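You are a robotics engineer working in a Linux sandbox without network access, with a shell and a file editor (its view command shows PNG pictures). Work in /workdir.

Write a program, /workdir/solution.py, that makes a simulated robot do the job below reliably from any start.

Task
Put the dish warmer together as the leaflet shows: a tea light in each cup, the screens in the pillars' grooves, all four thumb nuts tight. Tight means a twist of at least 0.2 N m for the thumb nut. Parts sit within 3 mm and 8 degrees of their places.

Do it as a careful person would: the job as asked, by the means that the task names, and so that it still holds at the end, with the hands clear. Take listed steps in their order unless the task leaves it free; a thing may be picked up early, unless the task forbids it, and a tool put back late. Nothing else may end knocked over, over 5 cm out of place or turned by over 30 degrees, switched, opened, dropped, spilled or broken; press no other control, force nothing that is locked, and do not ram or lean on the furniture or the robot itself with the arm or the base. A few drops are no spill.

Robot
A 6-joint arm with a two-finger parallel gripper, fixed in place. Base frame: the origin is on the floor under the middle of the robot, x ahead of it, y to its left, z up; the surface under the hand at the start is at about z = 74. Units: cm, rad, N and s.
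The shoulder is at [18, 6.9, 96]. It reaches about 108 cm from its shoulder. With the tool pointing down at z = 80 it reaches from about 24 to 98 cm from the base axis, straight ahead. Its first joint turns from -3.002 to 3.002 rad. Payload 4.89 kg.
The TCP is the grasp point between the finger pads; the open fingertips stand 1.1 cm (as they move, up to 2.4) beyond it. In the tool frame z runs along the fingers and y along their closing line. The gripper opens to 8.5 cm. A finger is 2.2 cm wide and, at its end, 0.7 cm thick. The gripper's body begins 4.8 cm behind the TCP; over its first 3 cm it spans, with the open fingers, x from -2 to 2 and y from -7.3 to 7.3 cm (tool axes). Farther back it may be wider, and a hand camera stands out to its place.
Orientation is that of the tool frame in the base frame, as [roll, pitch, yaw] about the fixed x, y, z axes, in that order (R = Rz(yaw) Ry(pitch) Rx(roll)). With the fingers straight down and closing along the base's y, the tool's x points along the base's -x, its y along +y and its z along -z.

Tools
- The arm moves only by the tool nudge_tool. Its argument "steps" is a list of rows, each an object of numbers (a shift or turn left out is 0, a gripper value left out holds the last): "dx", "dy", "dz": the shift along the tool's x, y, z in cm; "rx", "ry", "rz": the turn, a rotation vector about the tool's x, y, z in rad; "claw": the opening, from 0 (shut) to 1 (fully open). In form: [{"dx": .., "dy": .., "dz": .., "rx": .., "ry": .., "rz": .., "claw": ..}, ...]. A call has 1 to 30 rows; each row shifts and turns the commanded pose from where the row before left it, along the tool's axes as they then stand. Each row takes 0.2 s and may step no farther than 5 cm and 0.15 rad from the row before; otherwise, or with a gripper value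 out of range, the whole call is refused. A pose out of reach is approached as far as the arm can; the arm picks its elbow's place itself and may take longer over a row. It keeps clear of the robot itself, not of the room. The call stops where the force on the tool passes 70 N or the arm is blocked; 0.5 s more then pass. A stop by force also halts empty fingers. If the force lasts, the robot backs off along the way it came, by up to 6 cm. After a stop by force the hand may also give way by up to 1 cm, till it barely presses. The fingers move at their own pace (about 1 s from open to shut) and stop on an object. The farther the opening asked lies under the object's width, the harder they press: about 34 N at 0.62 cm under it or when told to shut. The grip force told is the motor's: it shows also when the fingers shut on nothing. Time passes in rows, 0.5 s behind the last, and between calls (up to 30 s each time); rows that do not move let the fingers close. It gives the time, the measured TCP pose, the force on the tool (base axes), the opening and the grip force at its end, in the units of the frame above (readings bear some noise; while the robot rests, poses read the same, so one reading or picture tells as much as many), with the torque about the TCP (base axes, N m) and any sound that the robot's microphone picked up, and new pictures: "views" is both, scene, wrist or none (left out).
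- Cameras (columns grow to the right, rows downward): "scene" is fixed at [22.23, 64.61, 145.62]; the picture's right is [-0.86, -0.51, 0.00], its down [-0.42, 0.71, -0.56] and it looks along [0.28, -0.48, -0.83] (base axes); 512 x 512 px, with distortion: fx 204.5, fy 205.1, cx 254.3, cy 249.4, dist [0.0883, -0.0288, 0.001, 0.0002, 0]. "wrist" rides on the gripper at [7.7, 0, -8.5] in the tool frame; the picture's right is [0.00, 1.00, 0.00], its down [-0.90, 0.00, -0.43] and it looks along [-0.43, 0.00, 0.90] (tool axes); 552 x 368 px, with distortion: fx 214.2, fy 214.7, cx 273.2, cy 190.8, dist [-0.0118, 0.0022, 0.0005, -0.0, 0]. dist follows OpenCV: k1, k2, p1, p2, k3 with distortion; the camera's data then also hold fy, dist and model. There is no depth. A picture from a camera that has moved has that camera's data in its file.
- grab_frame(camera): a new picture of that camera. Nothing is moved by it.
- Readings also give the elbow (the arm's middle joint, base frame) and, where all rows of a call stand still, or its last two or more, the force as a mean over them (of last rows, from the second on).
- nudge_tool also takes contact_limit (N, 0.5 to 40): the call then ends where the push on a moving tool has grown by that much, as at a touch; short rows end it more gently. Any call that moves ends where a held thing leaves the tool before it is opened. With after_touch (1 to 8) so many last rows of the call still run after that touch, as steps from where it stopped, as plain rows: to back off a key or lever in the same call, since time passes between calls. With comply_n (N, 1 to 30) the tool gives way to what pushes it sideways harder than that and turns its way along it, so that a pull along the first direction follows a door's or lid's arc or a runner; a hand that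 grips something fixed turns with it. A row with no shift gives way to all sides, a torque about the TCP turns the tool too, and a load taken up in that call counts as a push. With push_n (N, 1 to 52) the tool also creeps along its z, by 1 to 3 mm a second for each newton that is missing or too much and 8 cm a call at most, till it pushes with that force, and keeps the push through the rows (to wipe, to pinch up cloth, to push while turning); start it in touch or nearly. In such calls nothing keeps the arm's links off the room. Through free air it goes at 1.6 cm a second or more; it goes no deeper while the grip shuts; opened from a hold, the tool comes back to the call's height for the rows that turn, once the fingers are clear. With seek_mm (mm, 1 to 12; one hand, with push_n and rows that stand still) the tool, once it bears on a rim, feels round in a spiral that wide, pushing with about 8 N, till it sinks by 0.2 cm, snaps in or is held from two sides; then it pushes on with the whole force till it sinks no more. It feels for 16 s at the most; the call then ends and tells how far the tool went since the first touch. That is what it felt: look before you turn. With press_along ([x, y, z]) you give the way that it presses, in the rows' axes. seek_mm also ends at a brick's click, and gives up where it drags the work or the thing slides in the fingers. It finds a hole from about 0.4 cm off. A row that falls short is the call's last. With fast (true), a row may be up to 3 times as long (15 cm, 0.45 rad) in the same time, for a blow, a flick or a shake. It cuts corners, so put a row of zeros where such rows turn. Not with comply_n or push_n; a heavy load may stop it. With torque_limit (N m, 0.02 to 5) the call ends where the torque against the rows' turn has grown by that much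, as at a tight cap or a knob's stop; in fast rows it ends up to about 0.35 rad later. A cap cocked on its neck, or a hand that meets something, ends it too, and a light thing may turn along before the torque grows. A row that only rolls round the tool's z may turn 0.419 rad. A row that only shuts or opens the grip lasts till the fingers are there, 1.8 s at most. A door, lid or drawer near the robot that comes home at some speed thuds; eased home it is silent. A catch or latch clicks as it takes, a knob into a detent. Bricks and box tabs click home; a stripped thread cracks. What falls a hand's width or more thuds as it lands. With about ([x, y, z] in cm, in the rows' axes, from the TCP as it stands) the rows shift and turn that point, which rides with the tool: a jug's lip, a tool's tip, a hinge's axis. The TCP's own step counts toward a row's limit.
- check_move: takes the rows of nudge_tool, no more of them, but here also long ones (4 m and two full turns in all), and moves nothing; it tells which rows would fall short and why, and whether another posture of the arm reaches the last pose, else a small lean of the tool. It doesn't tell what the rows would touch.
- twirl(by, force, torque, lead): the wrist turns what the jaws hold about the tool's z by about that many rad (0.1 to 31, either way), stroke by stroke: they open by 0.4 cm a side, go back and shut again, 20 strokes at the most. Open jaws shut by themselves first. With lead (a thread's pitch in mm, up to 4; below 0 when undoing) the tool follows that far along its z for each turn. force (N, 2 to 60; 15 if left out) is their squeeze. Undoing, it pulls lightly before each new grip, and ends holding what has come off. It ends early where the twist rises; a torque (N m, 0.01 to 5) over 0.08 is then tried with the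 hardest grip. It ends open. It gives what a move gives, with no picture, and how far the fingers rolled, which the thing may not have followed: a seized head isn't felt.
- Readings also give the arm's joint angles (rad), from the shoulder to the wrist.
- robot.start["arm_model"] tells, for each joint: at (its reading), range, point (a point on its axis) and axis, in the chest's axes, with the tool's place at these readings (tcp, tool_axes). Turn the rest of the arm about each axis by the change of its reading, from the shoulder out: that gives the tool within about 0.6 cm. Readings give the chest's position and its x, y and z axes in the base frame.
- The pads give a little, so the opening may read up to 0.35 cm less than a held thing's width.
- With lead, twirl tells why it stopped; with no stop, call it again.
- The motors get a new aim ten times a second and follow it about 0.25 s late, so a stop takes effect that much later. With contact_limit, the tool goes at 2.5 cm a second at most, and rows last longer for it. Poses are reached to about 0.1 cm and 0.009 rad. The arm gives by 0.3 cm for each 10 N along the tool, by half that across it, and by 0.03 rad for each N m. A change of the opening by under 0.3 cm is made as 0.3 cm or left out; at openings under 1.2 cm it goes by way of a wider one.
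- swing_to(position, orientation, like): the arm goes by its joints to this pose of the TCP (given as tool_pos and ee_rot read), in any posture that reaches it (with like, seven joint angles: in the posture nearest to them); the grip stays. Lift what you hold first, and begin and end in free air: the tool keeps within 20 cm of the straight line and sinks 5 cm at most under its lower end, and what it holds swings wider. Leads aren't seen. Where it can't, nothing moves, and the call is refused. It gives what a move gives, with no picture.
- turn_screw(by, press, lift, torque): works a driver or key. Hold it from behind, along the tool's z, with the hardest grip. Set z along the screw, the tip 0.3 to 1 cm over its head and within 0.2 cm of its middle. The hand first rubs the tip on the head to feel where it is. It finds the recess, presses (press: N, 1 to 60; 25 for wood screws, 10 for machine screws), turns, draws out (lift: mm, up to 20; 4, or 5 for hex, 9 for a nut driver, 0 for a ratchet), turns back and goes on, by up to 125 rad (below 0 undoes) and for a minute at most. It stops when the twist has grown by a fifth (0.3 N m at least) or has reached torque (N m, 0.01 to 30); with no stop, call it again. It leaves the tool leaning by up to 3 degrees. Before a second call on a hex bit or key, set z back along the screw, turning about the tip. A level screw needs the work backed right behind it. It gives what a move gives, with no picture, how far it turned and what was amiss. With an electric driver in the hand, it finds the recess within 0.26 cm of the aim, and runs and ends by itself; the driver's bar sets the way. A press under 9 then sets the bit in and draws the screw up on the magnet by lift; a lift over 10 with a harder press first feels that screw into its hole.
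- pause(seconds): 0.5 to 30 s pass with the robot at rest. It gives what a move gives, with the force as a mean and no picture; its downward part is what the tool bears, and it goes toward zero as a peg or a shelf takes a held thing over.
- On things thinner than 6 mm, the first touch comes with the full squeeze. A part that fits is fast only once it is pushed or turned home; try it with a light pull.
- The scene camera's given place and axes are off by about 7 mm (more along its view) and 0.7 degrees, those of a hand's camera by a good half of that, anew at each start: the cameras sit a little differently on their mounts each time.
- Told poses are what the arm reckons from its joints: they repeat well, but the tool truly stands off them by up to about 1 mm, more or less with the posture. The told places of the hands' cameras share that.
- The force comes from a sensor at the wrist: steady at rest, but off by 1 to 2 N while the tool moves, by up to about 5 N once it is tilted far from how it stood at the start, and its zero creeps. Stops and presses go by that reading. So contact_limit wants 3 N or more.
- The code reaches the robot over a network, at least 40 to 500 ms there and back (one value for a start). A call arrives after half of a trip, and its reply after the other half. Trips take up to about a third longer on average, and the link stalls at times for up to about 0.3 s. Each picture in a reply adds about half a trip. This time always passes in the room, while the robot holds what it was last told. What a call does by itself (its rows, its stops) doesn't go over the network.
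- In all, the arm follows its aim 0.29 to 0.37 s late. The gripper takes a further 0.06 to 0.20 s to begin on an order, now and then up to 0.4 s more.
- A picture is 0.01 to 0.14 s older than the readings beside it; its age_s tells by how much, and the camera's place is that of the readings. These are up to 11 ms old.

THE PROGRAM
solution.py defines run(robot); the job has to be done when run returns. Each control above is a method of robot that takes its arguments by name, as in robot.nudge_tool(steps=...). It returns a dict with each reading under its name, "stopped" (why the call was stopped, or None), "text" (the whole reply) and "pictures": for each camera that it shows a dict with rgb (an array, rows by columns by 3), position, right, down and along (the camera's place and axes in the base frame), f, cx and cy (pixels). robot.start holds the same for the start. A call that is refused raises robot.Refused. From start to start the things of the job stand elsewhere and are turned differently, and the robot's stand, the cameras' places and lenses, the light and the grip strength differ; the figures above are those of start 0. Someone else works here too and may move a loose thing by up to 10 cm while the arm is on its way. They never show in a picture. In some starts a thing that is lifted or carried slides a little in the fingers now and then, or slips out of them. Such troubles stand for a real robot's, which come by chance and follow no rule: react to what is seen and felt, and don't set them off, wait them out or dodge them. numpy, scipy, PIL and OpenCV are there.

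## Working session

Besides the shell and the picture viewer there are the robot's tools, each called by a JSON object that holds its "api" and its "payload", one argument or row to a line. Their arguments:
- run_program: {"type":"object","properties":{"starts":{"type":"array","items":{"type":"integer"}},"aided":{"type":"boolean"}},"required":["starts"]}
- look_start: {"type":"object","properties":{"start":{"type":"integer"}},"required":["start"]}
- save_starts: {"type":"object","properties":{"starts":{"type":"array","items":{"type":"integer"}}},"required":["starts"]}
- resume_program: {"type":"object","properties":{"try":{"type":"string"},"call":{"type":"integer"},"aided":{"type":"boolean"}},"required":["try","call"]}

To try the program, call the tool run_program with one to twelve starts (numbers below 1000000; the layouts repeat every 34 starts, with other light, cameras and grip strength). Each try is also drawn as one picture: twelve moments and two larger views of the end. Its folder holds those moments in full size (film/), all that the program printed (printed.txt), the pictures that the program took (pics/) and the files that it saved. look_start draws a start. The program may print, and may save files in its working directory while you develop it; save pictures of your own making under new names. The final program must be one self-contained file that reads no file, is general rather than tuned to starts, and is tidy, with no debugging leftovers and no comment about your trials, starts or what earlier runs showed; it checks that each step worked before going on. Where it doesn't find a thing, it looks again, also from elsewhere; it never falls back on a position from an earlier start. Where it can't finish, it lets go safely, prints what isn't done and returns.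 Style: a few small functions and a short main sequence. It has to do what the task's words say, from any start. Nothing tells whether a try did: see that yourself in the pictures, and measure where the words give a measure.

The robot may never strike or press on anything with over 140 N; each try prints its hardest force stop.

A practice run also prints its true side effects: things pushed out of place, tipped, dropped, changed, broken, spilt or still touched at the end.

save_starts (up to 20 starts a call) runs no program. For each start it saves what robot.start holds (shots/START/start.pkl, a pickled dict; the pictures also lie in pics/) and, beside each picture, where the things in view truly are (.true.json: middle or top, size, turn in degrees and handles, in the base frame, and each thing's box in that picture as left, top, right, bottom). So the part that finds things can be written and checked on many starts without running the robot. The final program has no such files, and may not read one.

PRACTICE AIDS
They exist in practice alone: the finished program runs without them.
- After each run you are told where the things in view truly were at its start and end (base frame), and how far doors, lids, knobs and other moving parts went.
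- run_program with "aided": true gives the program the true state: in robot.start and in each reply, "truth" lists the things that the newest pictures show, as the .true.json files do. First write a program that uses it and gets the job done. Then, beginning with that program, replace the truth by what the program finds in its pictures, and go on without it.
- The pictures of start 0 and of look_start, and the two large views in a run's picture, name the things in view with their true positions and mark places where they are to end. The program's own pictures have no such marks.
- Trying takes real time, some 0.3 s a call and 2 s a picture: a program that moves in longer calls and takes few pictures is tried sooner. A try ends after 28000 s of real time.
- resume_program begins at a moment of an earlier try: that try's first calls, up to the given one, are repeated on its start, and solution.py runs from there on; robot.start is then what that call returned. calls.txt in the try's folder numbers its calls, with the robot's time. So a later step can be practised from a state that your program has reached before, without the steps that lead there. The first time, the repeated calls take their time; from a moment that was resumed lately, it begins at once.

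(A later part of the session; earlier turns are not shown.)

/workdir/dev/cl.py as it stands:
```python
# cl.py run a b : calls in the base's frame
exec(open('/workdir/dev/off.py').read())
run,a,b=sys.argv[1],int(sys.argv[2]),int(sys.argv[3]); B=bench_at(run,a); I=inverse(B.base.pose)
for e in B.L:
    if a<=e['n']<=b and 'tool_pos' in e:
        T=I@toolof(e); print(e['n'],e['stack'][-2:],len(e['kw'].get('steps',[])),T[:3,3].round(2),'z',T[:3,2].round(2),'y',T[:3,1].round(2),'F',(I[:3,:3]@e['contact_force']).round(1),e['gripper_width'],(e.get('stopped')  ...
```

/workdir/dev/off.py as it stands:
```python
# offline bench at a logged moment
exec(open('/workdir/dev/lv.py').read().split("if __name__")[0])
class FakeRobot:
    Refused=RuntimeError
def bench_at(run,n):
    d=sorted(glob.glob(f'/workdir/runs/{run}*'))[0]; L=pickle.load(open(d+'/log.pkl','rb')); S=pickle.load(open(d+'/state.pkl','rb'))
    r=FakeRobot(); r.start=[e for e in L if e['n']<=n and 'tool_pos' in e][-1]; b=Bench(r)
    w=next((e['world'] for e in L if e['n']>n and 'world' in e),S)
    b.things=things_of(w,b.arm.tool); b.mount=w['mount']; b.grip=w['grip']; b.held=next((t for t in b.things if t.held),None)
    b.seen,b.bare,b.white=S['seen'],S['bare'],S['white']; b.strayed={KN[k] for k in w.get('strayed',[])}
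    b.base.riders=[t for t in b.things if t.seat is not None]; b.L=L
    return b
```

```bash
cd /workdir && cat dev/src/f_bench.py
```

```text
# ---------------------------------------------------------------- the table and what is on it

GROUND = np.dstack([*np.meshgrid(np.arange(150.0), np.arange(-125.0, 125)), np.full((250, 150), TABLE)])
CARRY_HEIGHT = 11.0


def at_ground(chart, points):
    return sample(chart.astype(np.float32), np.atleast_2d(points)[:, :2] - GROUND[0, 0, :2])


def slant(camera, points):
    ray = points - camera[:3, 3]
    return np.linalg.norm(ray[..., :2], axis=-1) / -ray[..., 2]


class Bench:
    """The arm, the things that it has seen, and charts of where it has seen bare table and paper.
    Mirages are sightings of fallen parts that came to nothing."""

    def __init__(self, robot):
        self.robot, self.arm, self.mount, self.calibrated = robot, Arm(robot), np.eye(4), False
        self.things, self.held, self.grip = [], None, None
        self.strayed, self.mirages, self.troubles = set(), [], 0
        self.seen, self.bare, self.white = np.zeros((3, *GROUND.shape[:2]), np.float32)

    def of(self, kind):
        return [thing for thing in self.things if thing.kind is kind]

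    @property
    def base(self):
        return self.of(BASE)[0]

    def seated(self, kind):
        return [thing for thing in self.base.riders if thing.kind is kind]

    def loose(self, kind):
        return [thing for thing in self.of(kind) if thing.seat is None]

    def missing(self, kind):
        return len(self.of(kind)) < kind.count

    def forget(self, thing):
        """Gives a part up as gone; from now on, parts of its kind may lie any way up."""
        self.things.remove(thing)
        self.strayed.add(thing.kind)
        self.mirages += [thing] * (thing.fallen and not thing.held)

    def release(self):
        """Notes that the hand has left its part where it is."""
        if self.held:
            self.held.pose, self.held.held, self.held = self.arm.tool @ self.grip, False, None

    def others(self, *left_out):
        riders = [rider for thing in left_out if thing for rider in thing.riders]
        return [thing for thing in self.things if thing not in left_out and thing not in riders]

    def cloud(self, *left_out):
        points = [thing.points for thing in self.others(self.held, *left_out)]
        return np.vstack(points + [np.zeros((1, 3))])

    def boxes(self, opening):
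        """The boxes of the hand and of what it holds."""
        if not self.held:
            return hand_boxes(opening)
        load = carry(self.grip, self.held.kind.points)
        return np.vstack([hand_boxes(opening), [(load.min(0), load.max(0))]])

    def table(self, with_robot=True):
        """For each cell, how far it lies inside the table as far as seen, or the room round the robot."""
        cells = np.argwhere(cv2.erode(np.uint8(self.bare > 0.7), np.ones((5, 5))))[:, ::-1]
        room = circle(25, *(SHOULDER - GROUND[0, 0])[:2]) if with_robot or not len(cells) else []
        hull = cv2.fillConvexPoly(np.zeros(self.bare.shape, np.uint8), cv2.convexHull(np.int32([*cells, *room])), 1)
        return cv2.distanceTransform(hull, cv2.DIST_L2, 5)

    def view(self):
        pictures = self.arm.reply.get("pictures") or self.robot.grab_frame(camera="wrist")["pictures"]
        if self.held:
            self.held.pose = self.arm.tool @ self.grip
        return View(pictures["wrist"], self.arm.tool, self.arm.opening, self.mount)

    def routes(self, goal, boxes):
        """Ways to goal, the plainest first: straight, or up, across and down. The later ones begin
        by drawing back along the fingers, and cross with the hand upright."""
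        def aloft(tool, height, radius, leaning):
            yaw, lean = yaw_and_lean(tool)
            tool = hand_pose(tool[:3, 3], yaw, leaning * lean)
            inward = max(0, math.dist(tool[:2, 3], SHOULDER[:2]) - radius) * heading(azimuth(tool[:3, 3]))
            return shifted(tool, max(0, TABLE + height - lowest(tool, boxes)) * UP - inward)
        if apart(self.arm.aim, goal) < 10 and clearance(self.arm.aim, boxes, self.cloud()) > 0.5:
            yield [goal]
        for (back, leaning), height, radius in itertools.product(
                ((0, 1), (5, 1), (0, 0)), (CARRY_HEIGHT, 16, 22, 29), (120, 86, 80, 68)):
            start = self.arm.aim @ pose((0, 0, -back))
            first, last = (aloft(tool, height, radius, leaning) for tool in (start, goal))
            way = straight_way(first, last)
            middle = way[len(way) // 2]
            middle[:2, 3] = (SHOULDER + 50 * heading(azimuth(middle[:3, 3])))[:2]
            for bend in ([], [middle]):
                yield [start] * bool(back) + [first, *bend, last, goal]

    def travel(self, goal, opening=None):
        """Takes the hand to goal by a clear way, and returns the picture from there."""
        now, then = self.boxes(self.arm.opening), self.boxes(opening or self.arm.opening)
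        cloud = self.cloud()
        wanted = 0.8 * min(2, clearance(self.arm.aim, now, cloud), clearance(goal, then, cloud))
        for route in self.routes(goal, np.vstack([now, then])):
            legs = [straight_way(a, b, 2)[1:] for a, b in zip([self.arm.aim] + route, route)]
            if all(clearance(tool, now if leg is legs[0] else then, cloud) >= max(wanted, 0)
                   for leg in legs for tool in leg):
                for i, tool in enumerate(route):
                    if tool is goal or not np.allclose(tool, self.arm.aim, atol=0.05) and not np.allclose(tool, goal):
                        self.arm.move(tool, opening if i or tool is goal else None, look=tool is goal)
                return self.view()
        raise Trouble("there is no clear way for the hand")


def chart(bench, view):
    pixels = view.project(GROUND)
    shown = sample(view.clear, pixels) * (slant(view.camera, GROUND) < 1.5)
    bench.seen += shown
    bench.bare += shown * sample(view.masks["table"], pixels)
    bench.white += shown * sample(view.masks["pale"], pixels)


def follow(bench, view, target=None):
    """Corrects the places of the loose parts that the picture shows well, and forgets those that are gone."""
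    for thing in bench.others(bench.held):
        kind, before, others = thing.kind, thing.pose, bench.others(thing)
        in_view = not thing.fallen and slant(view.camera, thing.middle) < 1.0
        if thing.seat is None and kind in KINDS[1:] and (thing is target or in_view) and not (thing.fallen and kind is SCREEN):
            if view.edges(thing, others)[2] > (0.2 if thing is target else 0.7):
                turns = np.linspace(-0.04, 0.04, 9 if kind is SCREEN else 3) if kind.period or abs(thing.up[2]) < 0.5 else (0,)
                if settle(thing, view, 1.0 + kind.large, turns, others)[0] < thing.sure - 0.25:
                    thing.pose = before
                    if thing is target or not kind.large:
                        bench.forget(thing)


def plausible(bench, view, thing, likeness, taken):
    """Tells whether a guess is worth a closer check. One of a fallen part has to meet more.
    A screen that has left the rack may lie on anything."""
    if thing.fallen:
        taken = taken + bench.of(RACK)
        if (likeness < (0.62 if thing.kind.colour == "pale" else 0.42) or at_ground(bench.table(False), thing.middle) < 0.5
                or any(leaflet.gap(thing.middle) == 0 for leaflet in bench.of(LEAFLET))):
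            return False
    if thing.kind is SCREEN and bench.of(RACK):
        taken = [other for other in taken if other.kind is SCREEN]
        if not thing.fallen or view.hidden(thing.middle[None], taken)[0]:
            return False
    return slant(view.camera, thing.middle) < 1.2 and all(other.gap(thing.middle) > 0.8 for other in taken)


def sightings(bench, view, kind, centre, span, others):
    """Parts of this kind that the picture shows on the table round centre where none of the others is, the surest first."""
    strayed, found = kind in bench.strayed and [other.kind for other in others].count(kind) < kind.count, []
    for rest in RESTS[kind][:None if strayed else 1]:
        taken = [other for other in others if other.kind in KINDS]
        for guess, likeness in guesses(view, kind, rest, (*centre[:2], TABLE), span):
            thing = Thing(kind, guess)
            if plausible(bench, view, thing, likeness, taken):
                taken += [thing] * kind.large
                score, shown = settle(thing, view, 1.5 if kind.large else 1.0, rest.turns, others)
                lenient = strayed and not thing.fallen
                if ((score > thing.sure - 0.1 * lenient or kind.large and likeness > 0.68) and shown > 0.65
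                        and (kind is SCREEN and thing.fallen
                             or on_table(thing, view, others) > (0.1 if kind is SCREEN else 0.3 if lenient else 0.5))):
                    found.append(thing)
    return sorted(found, key=lambda thing: -evidence(thing, view, others))


def spots_on_base(bench, view, kind, centre, span):
    """Parts of this kind on the base round centre, by their colour alone, for they may lean; the likeliest first."""
    alike, eye = [other for other in bench.things if other.kind.colour == kind.colour], view.camera[:3, 3]
    options = [(likeness + 0.1 * (rest is RESTS[kind][0]), Thing(kind, guess), rest) for rest in RESTS[kind]
               for guess, likeness in guesses(view, kind, rest, centre, span)]
    for likeness, thing, rest in sorted(options, key=lambda option: -option[0]):
        behind = eye + (thing.middle - eye) * (eye[2] - TABLE) / (eye[2] - thing.middle[2])
        if (likeness > 0.55 and slant(view.camera, thing.middle) < 1.0 and bench.base.gap(thing.middle) < 0.8
                and not view.hidden(behind[None], alike)[0]):
            settle(thing, view, 0.4, rest.turns, bench.things)
            yield thing


def identify(bench, view, target):
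    """Sees from close by how a part lies that may have fallen."""
    others = bench.others(target)
    for thing in sightings(bench, view, target.kind, target.middle, 3, others)[:1]:
        if target.gap(thing.middle) < 3:
            agrees = thing.pose[:3, 2] @ target.pose[:3, 2] > -0.5
            target.pose = (thing if agrees else thing.turned_over()).pose
    if wrong_way_up(target, view, others):
        target.pose = target.turned_over().pose


def notice(bench, view, target=None):
    """Brings what is known of the table up to date with a picture."""
    if target and target.kind in bench.strayed and not target.kind.large:
        identify(bench, view, target)
    follow(bench, view, target)
    for kind in KINDS:
        if bench.missing(kind) or not kind.large:
            for thing in sightings(bench, view, kind, view.tool[:3, 3], 40 if bench.missing(kind) else 10, bench.things):
                if all(other.gap(thing.middle) > 0.5 for other in bench.of(kind) + bench.mirages * thing.fallen):
                    bench.things.append(thing)
    screens = bench.loose(SCREEN)
    if len(screens) == 2 and apart(screens[0].pose, screens[1].pose) < 6 and not (bench.calibrated and SCREEN in bench.strayed):
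        rack = upright(*(screens[0].middle + screens[1].middle)[:2] / 2, TABLE, yaw_of(screens[0].pose))
        bench.things = bench.others(*bench.of(RACK)) + [Thing(RACK, rack)]


def viewpoints(bench):
    """Poses high over the table, clear of its walls."""
    inside = bench.table()
    for radius, angle, lean in itertools.product((38, 50, 62, 74, 84), np.arange(-1.6, 1.7, 0.16), (-0.25, 0, 0.25)):
        tool = hand_pose((SHOULDER + radius * heading(angle)) * (1, 1, 0) + 104 * UP, angle, lean * heading(angle))
        if reachable(tool) and at_ground(inside, [tool[:3, 3], *posture(tool)[3]]).min() > 13:
            yield tool


def survey(bench, looks=25):
    """Looks down on the table, round the known parts first and ever more steeply.
    After each look it yields whether it has covered their surroundings."""
    view, cells = bench.view(), GROUND[::3, ::3]
    clear, on_hand = cv2.erode(view.clear, np.ones((25, 25))), inverse(view.tool) @ view.camera

    def slants(tool):
        steep = slant(tool @ on_hand, cells)
        return np.where((sample(clear, view.project(cells, tool @ on_hand)) > 0.5) & (steep < 1.0), steep, 3.0)

    best = slants(view.tool)
    for _ in range(looks):
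        chart(bench, view)
        notice(bench, view)
        gaps = [thing.gap(cells) for thing in bench.things if thing.kind in KINDS]
        wanted = np.exp(-(np.min(gaps, axis=0) / 22) ** 2) + 0.02 if gaps else 1
        wanted *= ((bench.table() > 0) | (bench.seen < 0.5))[::3, ::3]
        gains = [(np.sum(wanted * np.maximum(best - slants(tool), 0)), tool) for tool in viewpoints(bench)]
        if not gains:
            raise Trouble("the camera shows no table")
        gain, tool = max(gains, key=lambda option: option[0] / (150 + apart(option[1], view.tool)))
        yield np.sum(wanted * (best - slants(tool) > 1.5)) < 15
        view = bench.travel(tool, FULL_OPENING)
        best = np.minimum(best, slants(tool))


def find_leaflet(bench):
    """Finds the leaflet's stand by its lower margin, which has table before it and at both ends."""
    paper = (bench.white - bench.bare) / np.maximum(bench.seen, 1)
    offsets = np.dstack([*np.meshgrid(*[np.arange(-28.0, 29)] * 2), np.zeros((57, 57))])
    options = []
    for yaw in azimuth(bench.base.middle) + np.arange(-1.3, 1.3, 0.03):
        x, y = offsets @ heading(yaw), abs(offsets @ heading(yaw + math.pi / 2))
        margin, front, ends = (part / part.sum() for part in (
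            (abs(x - 2) < 2) & (y < 21), (abs(x + 2) < 2) & (y < 21), (abs(x - 1.5) < 1.5) & (abs(y - 24) < 3)))
        score = cv2.filter2D(paper, -1, margin - front - 0.5 * ends) * (bench.base.gap(GROUND) < 30)
        options.append((score.max(), upright(*GROUND.reshape(-1, 3)[score.argmax()], yaw)))
    score, place = max(options, key=lambda option: option[0])
    if score > 1:
        bench.things.append(Thing(LEAFLET, place))


def over(bench, place, yaw, height, lean=0.0, aside=0.0):
    """Yields the pose, if there is one, from which the camera faces a place on the table."""
    place = (*place[:2], TABLE + height) + (3 - 22 * lean) * heading(yaw) + aside * heading(yaw + math.pi / 2)
    tools = [hand_pose(place - back * heading(azimuth(place)), yaw, lean * heading(yaw)) for back in range(0, 25, 3)]
    boxes, cloud = bench.boxes(bench.arm.opening), bench.cloud()
    yield from itertools.islice((tool for tool in tools if clearance(tool, boxes, cloud) > 2), 1)


def look_below(bench):
    """Looks from higher up at the table under the hand."""
    for tool in over(bench, bench.arm.aim[:3, 3], yaw_and_lean(bench.arm.aim)[0], 20):
        notice(bench, bench.travel(tool, FULL_OPENING))


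def look_down_on(bench, thing):
    """Finds a part on the base anew from straight above, where its place does not depend on its height."""
    yaw = azimuth(thing.middle) + 1.5 * (bench.troubles % 3 - 1)
    for tool in over(bench, thing.middle + 4.7 * heading(yaw), yaw, thing.floor - TABLE + 15):
        view = bench.travel(tool, FULL_OPENING)
        spots = spots_on_base(bench, view, thing.kind, (*thing.middle[:2], thing.floor), 2)
        return next((spot for spot in spots if apart(spot.pose, thing.pose) < 4), None)


def calibrate(bench):
    """Finds how the camera truly sits on the hand, from views of the base from all sides."""
    base, ahead = bench.base, azimuth(bench.base.middle)
    spots = ((0, 29), (0, 22, 0, 9), (0, 22, 0, -9), (-1.3, 18), (-2.6, 22), (-2.6, 14), (0, 16, 0.3), (0, 14), (1.3, 18), (2.6, 22))
    views = [bench.travel(tool, FULL_OPENING) for turn, *rest in spots for tool in over(bench, base.middle, ahead + turn, *rest)]
    others = bench.others(base)
    for view in views[:1]:
        sweep(base, view, level_shifts(base, view, 2.5), (0, -0.04, 0.04), others)
    for reaches in ((10, 8, 6, 4, 3), (3, 2, 1.5, 1.5)):
        fit(base, views, base.pose, (1, 1, 0, 0, 0, 0.05), others, (0.5, 0.5, 0.5, 0.01, 0.01, 0.01), reaches)
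    if len(views) < 5 or np.mean([support(base, view, others)[0] for view in views]) < 0.55:
        raise Trouble("the views of the base do not agree")
    bench.mount, bench.calibrated, bench.strayed = inverse(views[0].told) @ views[0].camera, True, set()
    for view in views[:3]:
        notice(bench, view)


def get_bearings(bench):
    bench.things = []
    for covered in survey(bench):
        if covered and not any(map(bench.missing, KINDS)):
            break
    if not bench.of(BASE):
        raise Trouble("the base was not found")
    find_leaflet(bench)
    calibrate(bench)
```

```bash
cd /workdir; grep -n -B6 -A6 "does not show" runs/057_start88/printed.txt runs/057_start21/printed.txt | cut -c1-220; python dev/cl.py 057_start88 178 188 | cut -c1-220; python dev/cl.py 057_start21 74 88 | cut -c1-220
```

```text
runs/057_start88/printed.txt:1:[184] Trouble: the screen does not show in the fingers.
runs/057_start88/printed.txt-2-[206] Trouble: stopped in row 2: the held thing left the tool; the commanded pose is now the measured one.
runs/057_start88/printed.txt-3-[210] DROP wind screen bring tool [ 82.  -19.   83.2] from [ 83.3 -20.4] on base [19.6 -6.1  9.2] [([83.2, -20.3, 78.3], 0)]
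runs/057_start88/printed.txt-4-[264] Not in place: 1 x grate, 4 x thumb nut
runs/057_start88/printed.txt-5-cpu 49 seated 12
--
runs/057_start21/printed.txt:1:[84] Trouble: the cup does not show in its place.
runs/057_start21/printed.txt-2-[107] fetch cup [103.9   5.2  74.8] up [0. 0. 1.]
runs/057_start21/printed.txt-3-[162] fetch tea light [107.8 -14.7  74.9] up [0. 0. 1.]
runs/057_start21/printed.txt-4-[195] drawn 91.82 -> 89.25 by 2.75
runs/057_start21/printed.txt-5-[195] Not in place: 1 x grate, 2 x screen, 4 x thumb nut, 4 x pillar
runs/057_start21/printed.txt-6-cpu 31 seated 6
178 ['install', 'let_go'] 6 [-11.51  -5.45  13.9 ] z [ 0. -0. -1.] y [ 0. -1.  0.] F [-0.2 -0.2 -0.2] 3.16 
179 ['install', 'check_seat'] 12 [-11.65  -7.47  13.95] z [-0.  0. -1.] y [ 0.96 -0.26 -0.  ] F [0.1 0.  0.2] 8.5 
180 ['take_one', 'take'] 8 [19.03  3.8  13.39] z [-0.01  0.   -1.  ] y [ 1.    0.01 -0.01] F [-0.1 -0.3  0.1] 2.03 
181 ['take_one', 'take'] 3 [19.06  3.8  13.21] z [-0.  0. -1.] y [ 1.    0.01 -0.  ] F [ 0.1 -0.1  0.4] 2.03 
182 ['take_one', 'take'] 1 [18.91  5.18 13.2 ] z [-0.  0. -1.] y [ 1.    0.01 -0.  ] F [ 0.3 -0.4  0. ] 2.03 
183 ['take_one', 'take'] 5 [18.95  5.21  6.26] z [-0.  0. -1.] y [ 1.    0.01 -0.  ] F [-0.1 -0.3  0.7] 2.03 
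184 ['take', 'shut_on'] 2 [18.95  5.23  6.27] z [-0.  0. -1.] y [ 1.    0.01 -0.  ] F [ 0.  -0.1  0.6] 0.27 
185 ['free_hand', 'put_back'] 3 [18.92  5.26 16.69] z [-0.  0. -1.] y [ 1.    0.01 -0.  ] F [-0.1 -0.2 -1.1] 0.27 
186 ['put_back', 'put_down'] 4 [19.74  0.88 12.24] z [ 0.01 -0.   -1.  ] y [ 1.   -0.03  0.01] F [-0.1 -0.  -0.6] 0.27 
187 ['put_back', 'put_down'] 7 [19.72  0.86  7.66] z [ 0.01 -0.   -1.  ] y [ 1.   -0.03  0.01] F [-0.1  0.3  0.4] 0.27 stopped in row 6: the force on the tool 
188 ['put_back', 'put_down'] 2 [19.73  0.87  7.66] z [ 0. -0. -1.] y [ 1.   -0.03  0.  ] F [-0.1  0.4  0.9] 0.27 stopped in row 2: the force on the tool 
74 ['lower', 'lower'] 1 [-6.49  0.04  5.18] z [-0. -0. -1.] y [-0. -1.  0.] F [ 1.7  0.7 -0.3] 4.77 
75 ['lower', 'lower'] 2 [-6.48  0.04  4.3 ] z [-0. -0. -1.] y [-0. -1.  0.] F [1.3 0.7 1.3] 4.77 stopped in row 2: the force on the tool 
76 ['lower', 'lower'] 1 [-6.46  0.01  4.28] z [-0. -0. -1.] y [ 0. -1.  0.] F [ 2.3 -0.3  1.1] 4.72 stopped in row 1: the force on the tool 
77 ['install', 'let_go'] 2 [-6.56  0.03  4.31] z [-0.  0. -1.] y [-0. -1. -0.] F [1.3 0.7 0.9] 5.84 
78 ['install', 'let_go'] 6 [-6.55  0.1  11.26] z [-0.  0. -1.] y [-0. -1. -0.] F [ 1.8  0.4 -0.3] 5.84 
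79 ['install', 'check_seat'] 12 [-7.38 -1.92 14.  ] z [ 0. -0. -1.] y [ 0.96 -0.27  0.  ] F [1.  1.2 0.1] 8.51 
80 ['install', 'check_seat'] 22 [-7.35  2.01 13.98] z [-0. -0. -1.] y [-0.96 -0.27  0.  ] F [1.6 0.8 0.4] 8.51 
81 ['install', 'check_seat'] 28 [-5.66 -1.56 13.96] z [-0. -0. -1.] y [ 0.81  0.59 -0.  ] F [1.7 1.3 0.5] 8.51 
82 ['install', 'check_seat'] 16 [-5.63  1.7  14.  ] z [ 0.  0. -1.] y [-0.81  0.59 -0.  ] F [ 1.6  0.9 -0.2] 8.51 
83 ['install', 'check_seat'] 30 [-6.49  0.15 11.28] z [-0.  0. -1.] y [ 0.13 -0.99 -0.  ] F [1.8 0.3 0.4] 8.51 
84 ['install', 'check_seat'] 3 [-6.48  0.18 11.19] z [-0.  0. -1.] y [ 0. -1. -0.] F [1.8 1.2 0.2] 8.51 
85 ['free_hand', 'let_go'] 2 [-6.48  0.18 11.19] z [-0.  0. -1.] y [ 0. -1. -0.] F [ 1.9  1.9 -0.1] 8.51 
86 ['free_hand', 'let_go'] 6 [-6.48  0.17 18.21] z [-0.  0. -1.] y [ 0. -1. -0.] F [ 1.8  0.4 -0.5] 8.51 
87 ['look_again', 'look_below'] 3 [-9.51  0.22 19.91] z [-0.  0. -1.] y [ 0. -1. -0.] F [0.9 1.  0.4] 8.51 
88 ['recover', 'look_again'] 16 [ 0.85 -2.8  26.96] z [-0. -0. -1.] y [ 0.96  0.29 -0.  ] F [1.4 0.8 0.2] 8.51 
```

```bash
cd /workdir && cat dev/lv.py | head -30; python dev/lv.py 057_start88 3 1.0 179-190; cp dev/out/a.jpg dev/out/b.jpg; python dev/lv.py 057_start21 3 1.0 76-90; python dev/cl.py 057_start88 186 212 | cut -c1-200
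```

```text
# lv.py run cols scale [crop] n... : pictures with the believed things drawn in
exec(open('/workdir/dev/dv.py').read())
KN={k.name:k for k in (*KINDS,RACK,LEAFLET)}
def things_of(w,T=None):
    out=[]
    for n,p,seat,held in w['things']:
        t=Thing(KN[n],T@w['grip'] if held and T is not None else p); t.seat=seat; t.held=held; out.append(t)
    return out
if __name__=='__main__':
    run,cols,sc=sys.argv[1],int(sys.argv[2]),float(sys.argv[3]); L=loadlog(run); P=[e for e in L if 'png' in e]; ims=[]; box=(0,0,552,368)
    final=pickle.load(open(sorted(glob.glob(f'/workdir/runs/{run}*'))[0]+'/state.pkl','rb'))
    for a in sys.argv[4:]:
        if ',' in a: box=tuple(map(int,a.split(','))); continue
        lo,hi=map(int,(a.split('-')*2)[:2])
        for i,e in enumerate(P):
            if lo<=e['n']<=hi:
                w=P[i+1]['world'] if i+1<len(P) else final; v=viewof(e,w['mount']); T=[t for t in things_of(w,v.tool) if t.kind in KINDS]
                im=cv2.resize(v.picture['rgb'][box[1]:box[3],box[0]:box[2],::-1],None,fx=sc,fy=sc,interpolation=cv2.INTER_CUBIC if sc>1 else cv2.INTER_AREA)
                for t in T:
                    for p in v.project(v.edges(t,[o for o in T if o is not t])[0]) if len(v.edges(t,[o for o in T if o is not t])[0]) else []: cv2.circle(im,tuple(((p-box[:2]+.5)*sc-.5).round().astype(int).tolist()),1 if sc>2 else 0,(0,255,0),-1)
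                cv2.putText(im,f"{e['n']} {e['stack'][-3] if len(e['stack'])>2 else ''} {(e['stack'] or [''])[-1]}",(5,18),0,0.55,(0,0,255),2); ims.append(im)
    tile(ims,cols)
186 ['put_back', 'put_down'] 4 [19.72  0.9  12.24] z [ 0.01 -0.   -1.  ] y [ 1.   -0.03  0.01] F [-0.1 -0.  -0.6] 0.27 
187 ['put_back', 'put_down'] 7 [19.71  0.89  7.66] z [ 0.01 -0.   -1.  ] y [ 1.   -0.03  0.01] F [-0.1  0.3  0.4] 0.27 stopped in row 6: the force on the tool 
188 ['put_back', 'put_down'] 2 [19.72  0.89  7.66] z [ 0. -0. -1.] y [ 1.   -0.03  0.  ] F [-0.1  0.4  0.9] 0.27 stopped in row 2: the force on the tool 
189 ['put_back', 'put_down'] 2 [19.72  0.89  7.66] z [ 0. -0. -1.] y [ 1.   -0.03  0.  ] F [-0.1  0.1  0.2] 0.27 stopped in row 1: the force on the tool 
190 ['put_down', 'let_go'] 2 [19.72  0.89  7.66] z [ 0. -0. -1.] y [ 1.   -0.03  0.  ] F [-0.4  0.1  0.2] 1.4 
191 ['put_down', 'let_go'] 6 [19.73  0.95 14.59] z [ 0. -0. -1.] y [ 1.   -0.03  0.  ] F [ 0.  -0.4 -0.1] 1.4 
192 ['look_again', 'look_below'] 4 [19.61 -2.08 20.06] z [-0. -0. -1.] y [ 1.   -0.03 -0.  ] F [ 0.1 -0.1  0. ] 8.5 
193 ['recover', 'look_again'] 7 [ 0.94 -2.82 26.97] z [ 0. -0. -1.] y [0.94 0.33 0.  ] F [ 0.2  0.2 -0.1] 8.5 
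194 ['look_again', 'pillars_straight'] 6 [12.63  2.98 16.02] z [ 0. -0. -1.] y [0.86 0.51 0.  ] F [-0.8 -0.6  0. ] 8.5 
195 ['look_again', 'pillars_straight'] 5 [12.56 -8.16 15.93] z [ 0.  0. -1.] y [0.9  0.44 0.  ] F [-0.2 -0.1 -0.1] 8.5 
196 ['look_again', 'pillars_straight'] 8 [-10.67   2.59  15.98] z [ 0. -0. -1.] y [0.98 0.18 0.  ] F [ 0.2 -0.5  0.3] 8.5 
197 ['look_again', 'pillars_straight'] 5 [-10.63  -8.44  16.  ] z [ 0.  0. -1.] y [0.99 0.15 0.  ] F [ 0.4 -0.1  0. ] 8.5 
198 ['take_one', 'take'] 8 [19.84  2.9  13.37] z [-0. -0. -1.] y [ 1.   -0.03 -0.  ] F [-0.1 -0.6  0.2] 1.95 
199 ['take_one', 'take'] 3 [19.78  2.88 13.29] z [ 0. -0. -1.] y [ 1.   -0.03  0.  ] F [-0.1 -0.6  0.6] 1.95 
200 ['take_one', 'take'] 3 [19.73  0.2  13.24] z [ 0. -0. -1.] y [ 1.   -0.03  0.  ] F [ 0.1 -0.1 -0.3] 1.95 
201 ['take_one', 'take'] 3 [19.68 -2.39 13.24] z [ 0. -0. -1.] y [ 1.   -0.03  0.  ] F [-0.1 -0.   0.6] 1.95 
202 ['take_one', 'take'] 3 [19.61 -4.85 13.21] z [ 0. -0. -1.] y [ 1.   -0.03  0.  ] F [0.1 0.1 0.2] 1.95 
203 ['take_one', 'take'] 1 [19.6  -6.05 13.26] z [ 0. -0. -1.] y [ 1.   -0.04  0.  ] F [-0.2  0.2  0. ] 1.95 
204 ['take_one', 'take'] 5 [19.6  -6.08  6.19] z [ 0. -0. -1.] y [ 1.   -0.04  0.  ] F [ 0.1 -0.2  0.6] 1.95 
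205 ['take', 'shut_on'] 2 [19.6  -6.08  6.2 ] z [ 0. -0. -1.] y [ 1.   -0.04  0.  ] F [ 0.2 -0.1  1. ] 0.27 
206 ['put_screen', 'bring'] 2 [19.6  -6.08  9.24] z [ 0. -0. -1.] y [ 1.   -0.04  0.  ] F [-0.2 -0.4  0.2] 0.0 stopped in row 2: the held thing left th
207 ['free_hand', 'free_hand'] 0 [19.6  -6.08  9.23] z [ 0. -0. -1.] y [ 1.   -0.04  0.  ] F [-0.3 -0.3  0.2] 0.0 
208 ['free_hand', 'let_go'] 2 [19.6  -6.08  9.23] z [ 0. -0. -1.] y [ 1.   -0.04  0.  ] F [-0.1 -0.3  0.1] 1.09 
209 ['free_hand', 'let_go'] 6 [19.6  -6.06 16.25] z [ 0. -0. -1.] y [ 1.   -0.04  0.  ] F [-0.1 -0.6  0. ] 1.09 
211 ['look_again', 'look_below'] 4 [19.49 -9.07 19.98] z [-0. -0. -1.] y [ 1.   -0.04 -0.  ] F [ 0.4 -0.1  0.2] 8.5 
212 ['search_screens', 'find_fallen'] 4 [13.65 -7.98 16.97] z [ 0. -0. -1.] y [ 1.   -0.04  0.  ] F [ 0.1 -0.3  0.4] 8.5 
```

View /workdir/dev/out/b.jpg

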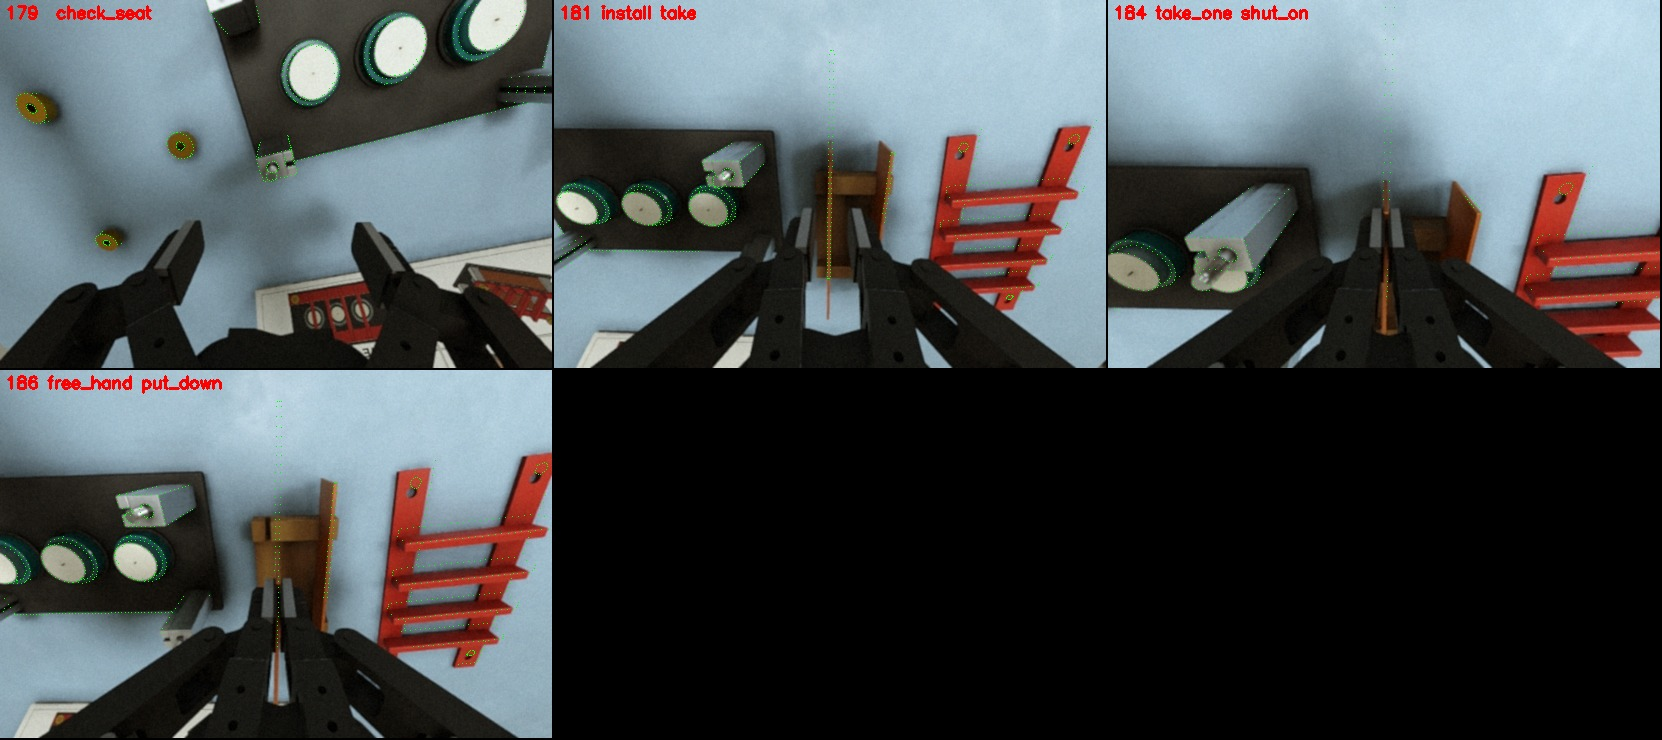

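View /workdir/dev/out/a.jpg

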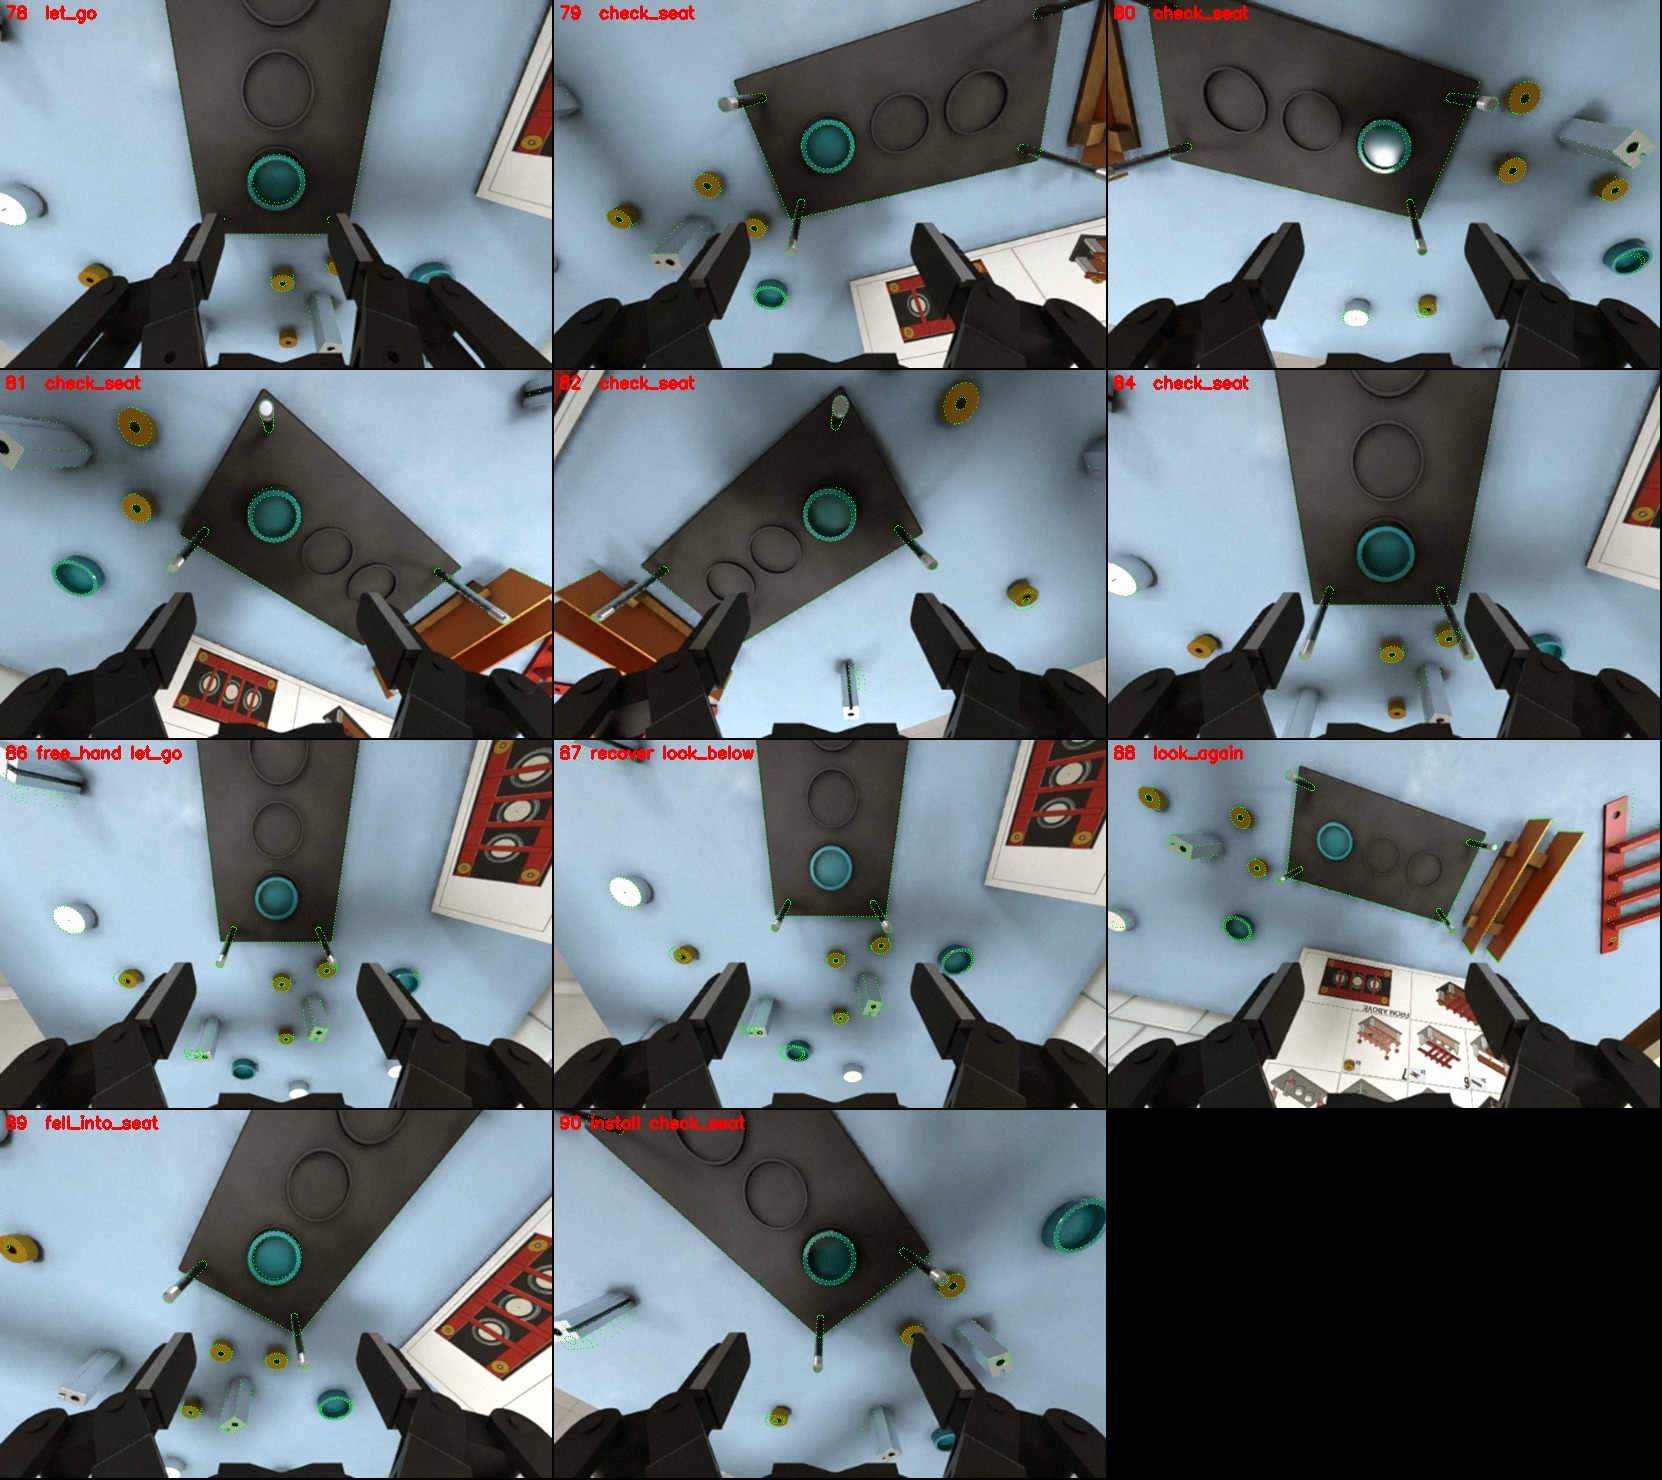

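```bash
cd /workdir && cat dev/hooks.py | head -70; cat dev/off.py | head -40; cat dev/src/e_find.py
```

```text
# ================================================================ development only
import pickle as _pk, time as _time, builtins as _bi, traceback as _tb
CAP = 900
class Spy:
    def __init__(s, robot):
        s._r = robot; s.start = robot.start; s.Refused = robot.Refused; s.last = robot.start; s.n = 0; s.log = []; s.bench = None; s.truth = []
        s._keep(robot.start, 'start', {})
    def _keep(s, o, name, kw):
        if 'tool_pos' in o: s.last = o
        if o.get('truth'): s.truth = o['truth']
        e = {k: v for k, v in o.items() if k not in ('pictures', 'arm_model')}; e.update(n=s.n, call=name, kw=kw)
        e['stack'] = [f.name for f in _tb.extract_stack()[:-2] if f.name in globals() and f.name not in ('run', '_run')]
        if o.get('pictures') and 'wrist' in o['pictures']:
            e['pic'] = {k: v for k, v in o['pictures']['wrist'].items() if k != 'rgb'}
            e['state'] = {k: s.last[k] for k in ('tool_pos', 'ee_rot', 'gripper_width', 'clock')}
            e['png'] = cv2.imencode('.png', o['pictures']['wrist']['rgb'])[1]
            if s.bench: e['world'] = world(s.bench)
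        s.log.append(e)
    def __getattr__(s, name):
        f = getattr(s._r, name)
        def call(**kw):
            if s.n > CAP: raise KeyboardInterrupt('call cap')
            o = f(**kw); s.n += 1; s._keep(o, name, kw); return o
        return call
def world(b):
    return dict(things=[(t.kind.name, t.pose.copy(), t.seat, t.held) for t in b.things], mount=b.mount, grip=b.grip, homes=[t.home for t in b.things], strayed=[k.name for k in b.strayed])
SPY = None
_LINES = []
def print(*a):
    line = f'[{SPY.n}] ' + ' '.join(map(str, a)); _LINES.append(line)
    if not str(a[0]).startswith(' '): _bi.print(line)
_init = Bench.__init__
def _spy_init(self, robot):
    _init(self, robot); SPY.bench = self
Bench.__init__ = _spy_init
_lower = lower
def lower(bench, goal, height, touch=None):
    r = _lower(bench, goal, height, touch)
    if touch: print('    lower', bench.held.kind.name, round(height, 2), '->', round(height_over(bench, goal), 2), r, bench.arm.reply['contact_force'], bench.arm.reply['ft_torque'])
    return r
_check_held = check_held
def check_held(bench, view):
    g = bench.grip.copy()
    try: _check_held(bench, view)
    finally: print('    held', (bench.grip[:3, 3] - g[:3, 3]).round(2), turn_of(bench.grip @ inverse(g)).round(3), np.round(support(bench.held, view), 2), 'at', bench.grip[:3, 3].round(2))
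_check_screen = check_screen
def check_screen(bench, view):
    g = bench.grip.copy()
    try: _check_screen(bench, view)
    finally: print('    screen', (bench.grip[:3, 3] - g[:3, 3]).round(2), turn_of(bench.grip @ inverse(g)).round(3), np.round(support(bench.held, view), 2), 'at', bench.grip[:3, 3].round(2))
_fetch = fetch
def fetch(bench, thing):
    print('fetch', thing.kind.name, thing.middle.round(1), 'up', thing.pose[2, :3].round(1)); _fetch(bench, thing)
_lift_off = lift_off
def lift_off(bench, thing):
    print('lift_off', thing.kind.name, thing.middle.round(1), 'up', thing.pose[2, :3].round(1)); _lift_off(bench, thing)
_fit_base = fit_base
def fit_base(bench, views, *a):
    g = bench.base.pose.copy()
    try: _fit_base(bench, views, *a)
    finally: d = inverse(g) @ bench.base.pose; print('    base', d[:2, 3].round(2), round(yaw_of(d), 4), np.round(support(bench.base, views[0], bench.others(bench.base)), 2))
_sits = sits_right
def sits_right(bench, thing, seat, views):
    r = _sits(bench, thing, seat, views); off = inverse(bench.base.pose @ seat) @ thing.pose
    print('  seat', thing.kind.name, r, off[:3, 3].round(2), turn_of(off).round(3), round(max(support(thing, v, bench.others(thing))[0] for v in views), 2))
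    return r
_free_hand = free_hand
def free_hand(bench, trouble):
# offline bench at a logged moment
exec(open('/workdir/dev/lv.py').read().split("if __name__")[0])
class FakeRobot:
    Refused=RuntimeError
def bench_at(run,n):
    d=sorted(glob.glob(f'/workdir/runs/{run}*'))[0]; L=pickle.load(open(d+'/log.pkl','rb')); S=pickle.load(open(d+'/state.pkl','rb'))
    r=FakeRobot(); r.start=[e for e in L if e['n']<=n and 'tool_pos' in e][-1]; b=Bench(r)
    w=next((e['world'] for e in L if e['n']>n and 'world' in e),S)
    b.things=things_of(w,b.arm.tool); b.mount=w['mount']; b.grip=w['grip']; b.held=next((t for t in b.things if t.held),None)
    b.seen,b.bare,b.white=S['seen'],S['bare'],S['white']; b.strayed={KN[k] for k in w.get('strayed',[])}
    b.base.riders=[t for t in b.things if t.seat is not None]; b.L=L
    return b
# ---------------------------------------------------------------- finding parts in a picture

CELL = 0.3


def footprint(thing):
    """The thing's outline from above, as a picture centred on its middle."""
    half = int(np.linalg.norm(thing.kind.size) / 2 / CELL) + 5
    shape = np.zeros((2 * half + 1,) * 2, np.uint8)
    for box in thing.kind.blocks:
        corners = (carry(thing.pose, list(itertools.product(*box.T))) - thing.middle)[:, :2] / CELL + half
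        cv2.fillConvexPoly(shape, cv2.convexHull(corners.round().astype(np.int32)), 1)
    return shape


def guesses(view, kind, rest, centre, span):
    """Poses within span of centre, and resting at its height, at which the picture has the kind's
    colour in the kind's outline, each with how well it does, the best first."""
    steps = np.arange(-span - kind.size.max() / 2, span + kind.size.max() / 2, CELL)
    cells = np.dstack([*np.meshgrid(centre[0] + steps, centre[1] + steps), np.zeros((len(steps),) * 2)])
    levels = [view.project(cells + (centre[2] + z) * UP) for z in rest.levels]
    clear = np.min([sample(view.clear, pixels) for pixels in levels], axis=0)
    colour = np.min([sample(view.masks[kind.colour], pixels) for pixels in levels], axis=0) * clear
    if colour.sum() < 10:
        return []
    things, scores = [Thing(kind, upright(0, 0, centre[2], yaw) @ rest.pose) for yaw in rest.yaws], []
    for thing in things:
        inside = footprint(thing)
        around = cv2.dilate(inside, np.ones((7, 7))) - cv2.dilate(inside, np.ones((3, 3)))
        within, without = (cv2.filter2D(colour, -1, part / part.sum(), borderType=0)
                           / np.maximum(cv2.filter2D(clear, -1, part / part.sum(), borderType=0), 0.6)
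                           for part in (inside, around))
        scores.append(within - without)
    score, which = np.max(scores, axis=0), np.argmax(scores, axis=0)
    peaks = np.argwhere((score > 0.2) & (score == cv2.dilate(score, np.ones((9, 9)))))
    peaks = sorted(map(tuple, peaks), key=lambda peak: -score[peak])[:2 * kind.count + 4]
    return [(shifted(things[which[peak]].pose, (cells[peak] - things[which[peak]].middle) * (1, 1, 0)), score[peak])
            for peak in peaks]


def level_shifts(thing, view, span):
    """A grid of shifts up to span, about a pixel apart."""
    step = np.linalg.norm(thing.middle - view.camera[:3, 3]) / view.picture["f"] * 1.3
    steps = np.linspace(-span, span, 2 * math.ceil(span / step) + 1)
    return np.array(list(itertools.product(steps, steps, [0])))


def sweep(thing, view, shifts, turns=(0,), others=()):
    """Moves the thing by the one of shifts and the one of turns at which most edges agree."""
    start, frame, best = thing.pose, pose(thing.middle), (-1, thing.pose)
    for turn in turns:
        thing.pose = nudged(frame, (0, 0, 0, 0, 0, turn)) @ start
        points, normals, _ = view.edges(thing, others)
        if len(points):
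            points, normals = (rows[::len(points) // 200 + 1] for rows in (points, normals))
            doubled = np.c_[normals[:, 0] ** 2 - normals[:, 1] ** 2, 2 * normals.prod(1)]
            scores = (sample(view.field, view.project(points + shifts[:, None])) * doubled).sum(2).mean(1)
            best = max(best, (scores.max(), shifted(thing.pose, shifts[scores.argmax()])), key=lambda b: b[0])
    thing.pose = best[1]


def support(thing, view, others=()):
    """The share of the thing's visible edges that the picture bears out, and the share visible."""
    points, normals, shown = view.edges(thing, others)
    if len(points) < 8:
        return 0.0, 0.0
    pixels = view.project(points)
    offsets, contrast = view.nearest_edges(pixels, normals, 1.5)
    field = sample(view.field, pixels)
    aligned = np.cos(np.arctan2(field[:, 1], field[:, 0]) - 2 * np.arctan2(normals[:, 1], normals[:, 0]))
    return (ramp(contrast, 0.03, 0.1) * ramp(abs(offsets), 1.3, 0.7) * ramp(aligned, 0.3, 0.7)).mean(), shown


def evidence(thing, view, others=()):
    """How many more of the thing's edge samples show than a bare half."""
    return (support(thing, view, others)[0] - 0.5) * len(view.edges(thing, others)[0])


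def coloured(thing, view, others=()):
    """The share of the kind's colour just inside the thing's visible edges, or just inside those of its top."""
    points = view.edges(thing, others)[0]
    top = points[:, 2] > thing.points[:, 2].max() - 0.1
    if top.sum() < 8:
        return 0.0
    inward = (thing.middle - points) * (1, 1, 0)
    pixels = view.project(points + 0.25 * inward / np.linalg.norm(inward, axis=1, keepdims=True))
    shares = sample(view.masks[thing.kind.colour], pixels)
    return max(shares.mean(), shares[top].mean())


def on_table(thing, view, others=()):
    """The share of table among what the picture shows round the thing."""
    inside = footprint(thing)
    around = cv2.dilate(inside, np.ones((11, 11))) - cv2.dilate(inside, np.ones((9, 9)))
    cells = (np.argwhere(around)[:, ::-1] - len(inside) // 2) * CELL + thing.middle[:2]
    cells = np.c_[cells, np.full(len(cells), TABLE)]
    pixels = view.project(cells)
    shown = sample(view.clear, pixels) * ~view.hidden(cells, [thing, *others])
    return sample(view.masks["table"], pixels) @ shown / (shown.sum() + 1)


def wrong_way_up(thing, view, others=()):
    """Tells whether the picture clearly shows the thing the other way up than believed.
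    A tea light is alike at both ends but for its wick, a dark speck that fades with distance.
    A nut's hub may be lost in shade or glare, so not seeing it proves nothing."""
    if thing.kind is NUT and thing.fallen:
        return False
    if thing.kind is not TEA:
        over = thing.turned_over()
        over.held = thing.held
        return evidence(over, view, others) > evidence(thing, view, others) + 8
    eye = view.camera[:3, 3] - thing.middle
    facing = eye @ thing.pose[:3, 2] / np.linalg.norm(eye)
    grey = cv2.GaussianBlur(view.light.mean(2), (0, 0), 0.6) + 1e-3
    specks = grey / cv2.morphologyEx(grey, cv2.MORPH_CLOSE, np.ones((7, 7)))
    centre = [(x, y, np.sign(facing)) for x, y in itertools.product(np.arange(-0.4, 0.41, 0.05), repeat=2)]
    darkest = sample(specks, view.project(carry(thing.pose, TEA.middle + centre))).min()
    faintest = 0.75 + 0.028 * (np.linalg.norm(eye) - 13)
    return facing > 0.25 and darkest > faintest or facing < -0.25 and darkest < min(faintest, 0.85)


def settle(thing, view, span, turns, others=()):
    """Finds the exact place of a thing that lies about where it is believed to be.
    The grate looks much the same one bar along, so it is tried there too."""
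    options = [thing]
    if thing.kind is GRATE:
        options += [Thing(GRATE, thing.pose @ pose((bars * (BARS[1] - BARS[0]), 0, 0))) for bars in (-1, 1)]
    for option in options:
        sweep(option, view, level_shifts(option, view, span), turns, others)
        fit(option, [view], pose(option.middle), (0.5, 0.5, 0, 0, 0, 0.1 * (len(turns) > 1)), others, reaches=(2, 1.5, 1.5))
    if len(options) > 1:
        thing.pose = max(options, key=lambda option: support(option, view, others)[0] + 0.08 * (option is thing)).pose
    return support(thing, view, others)
```

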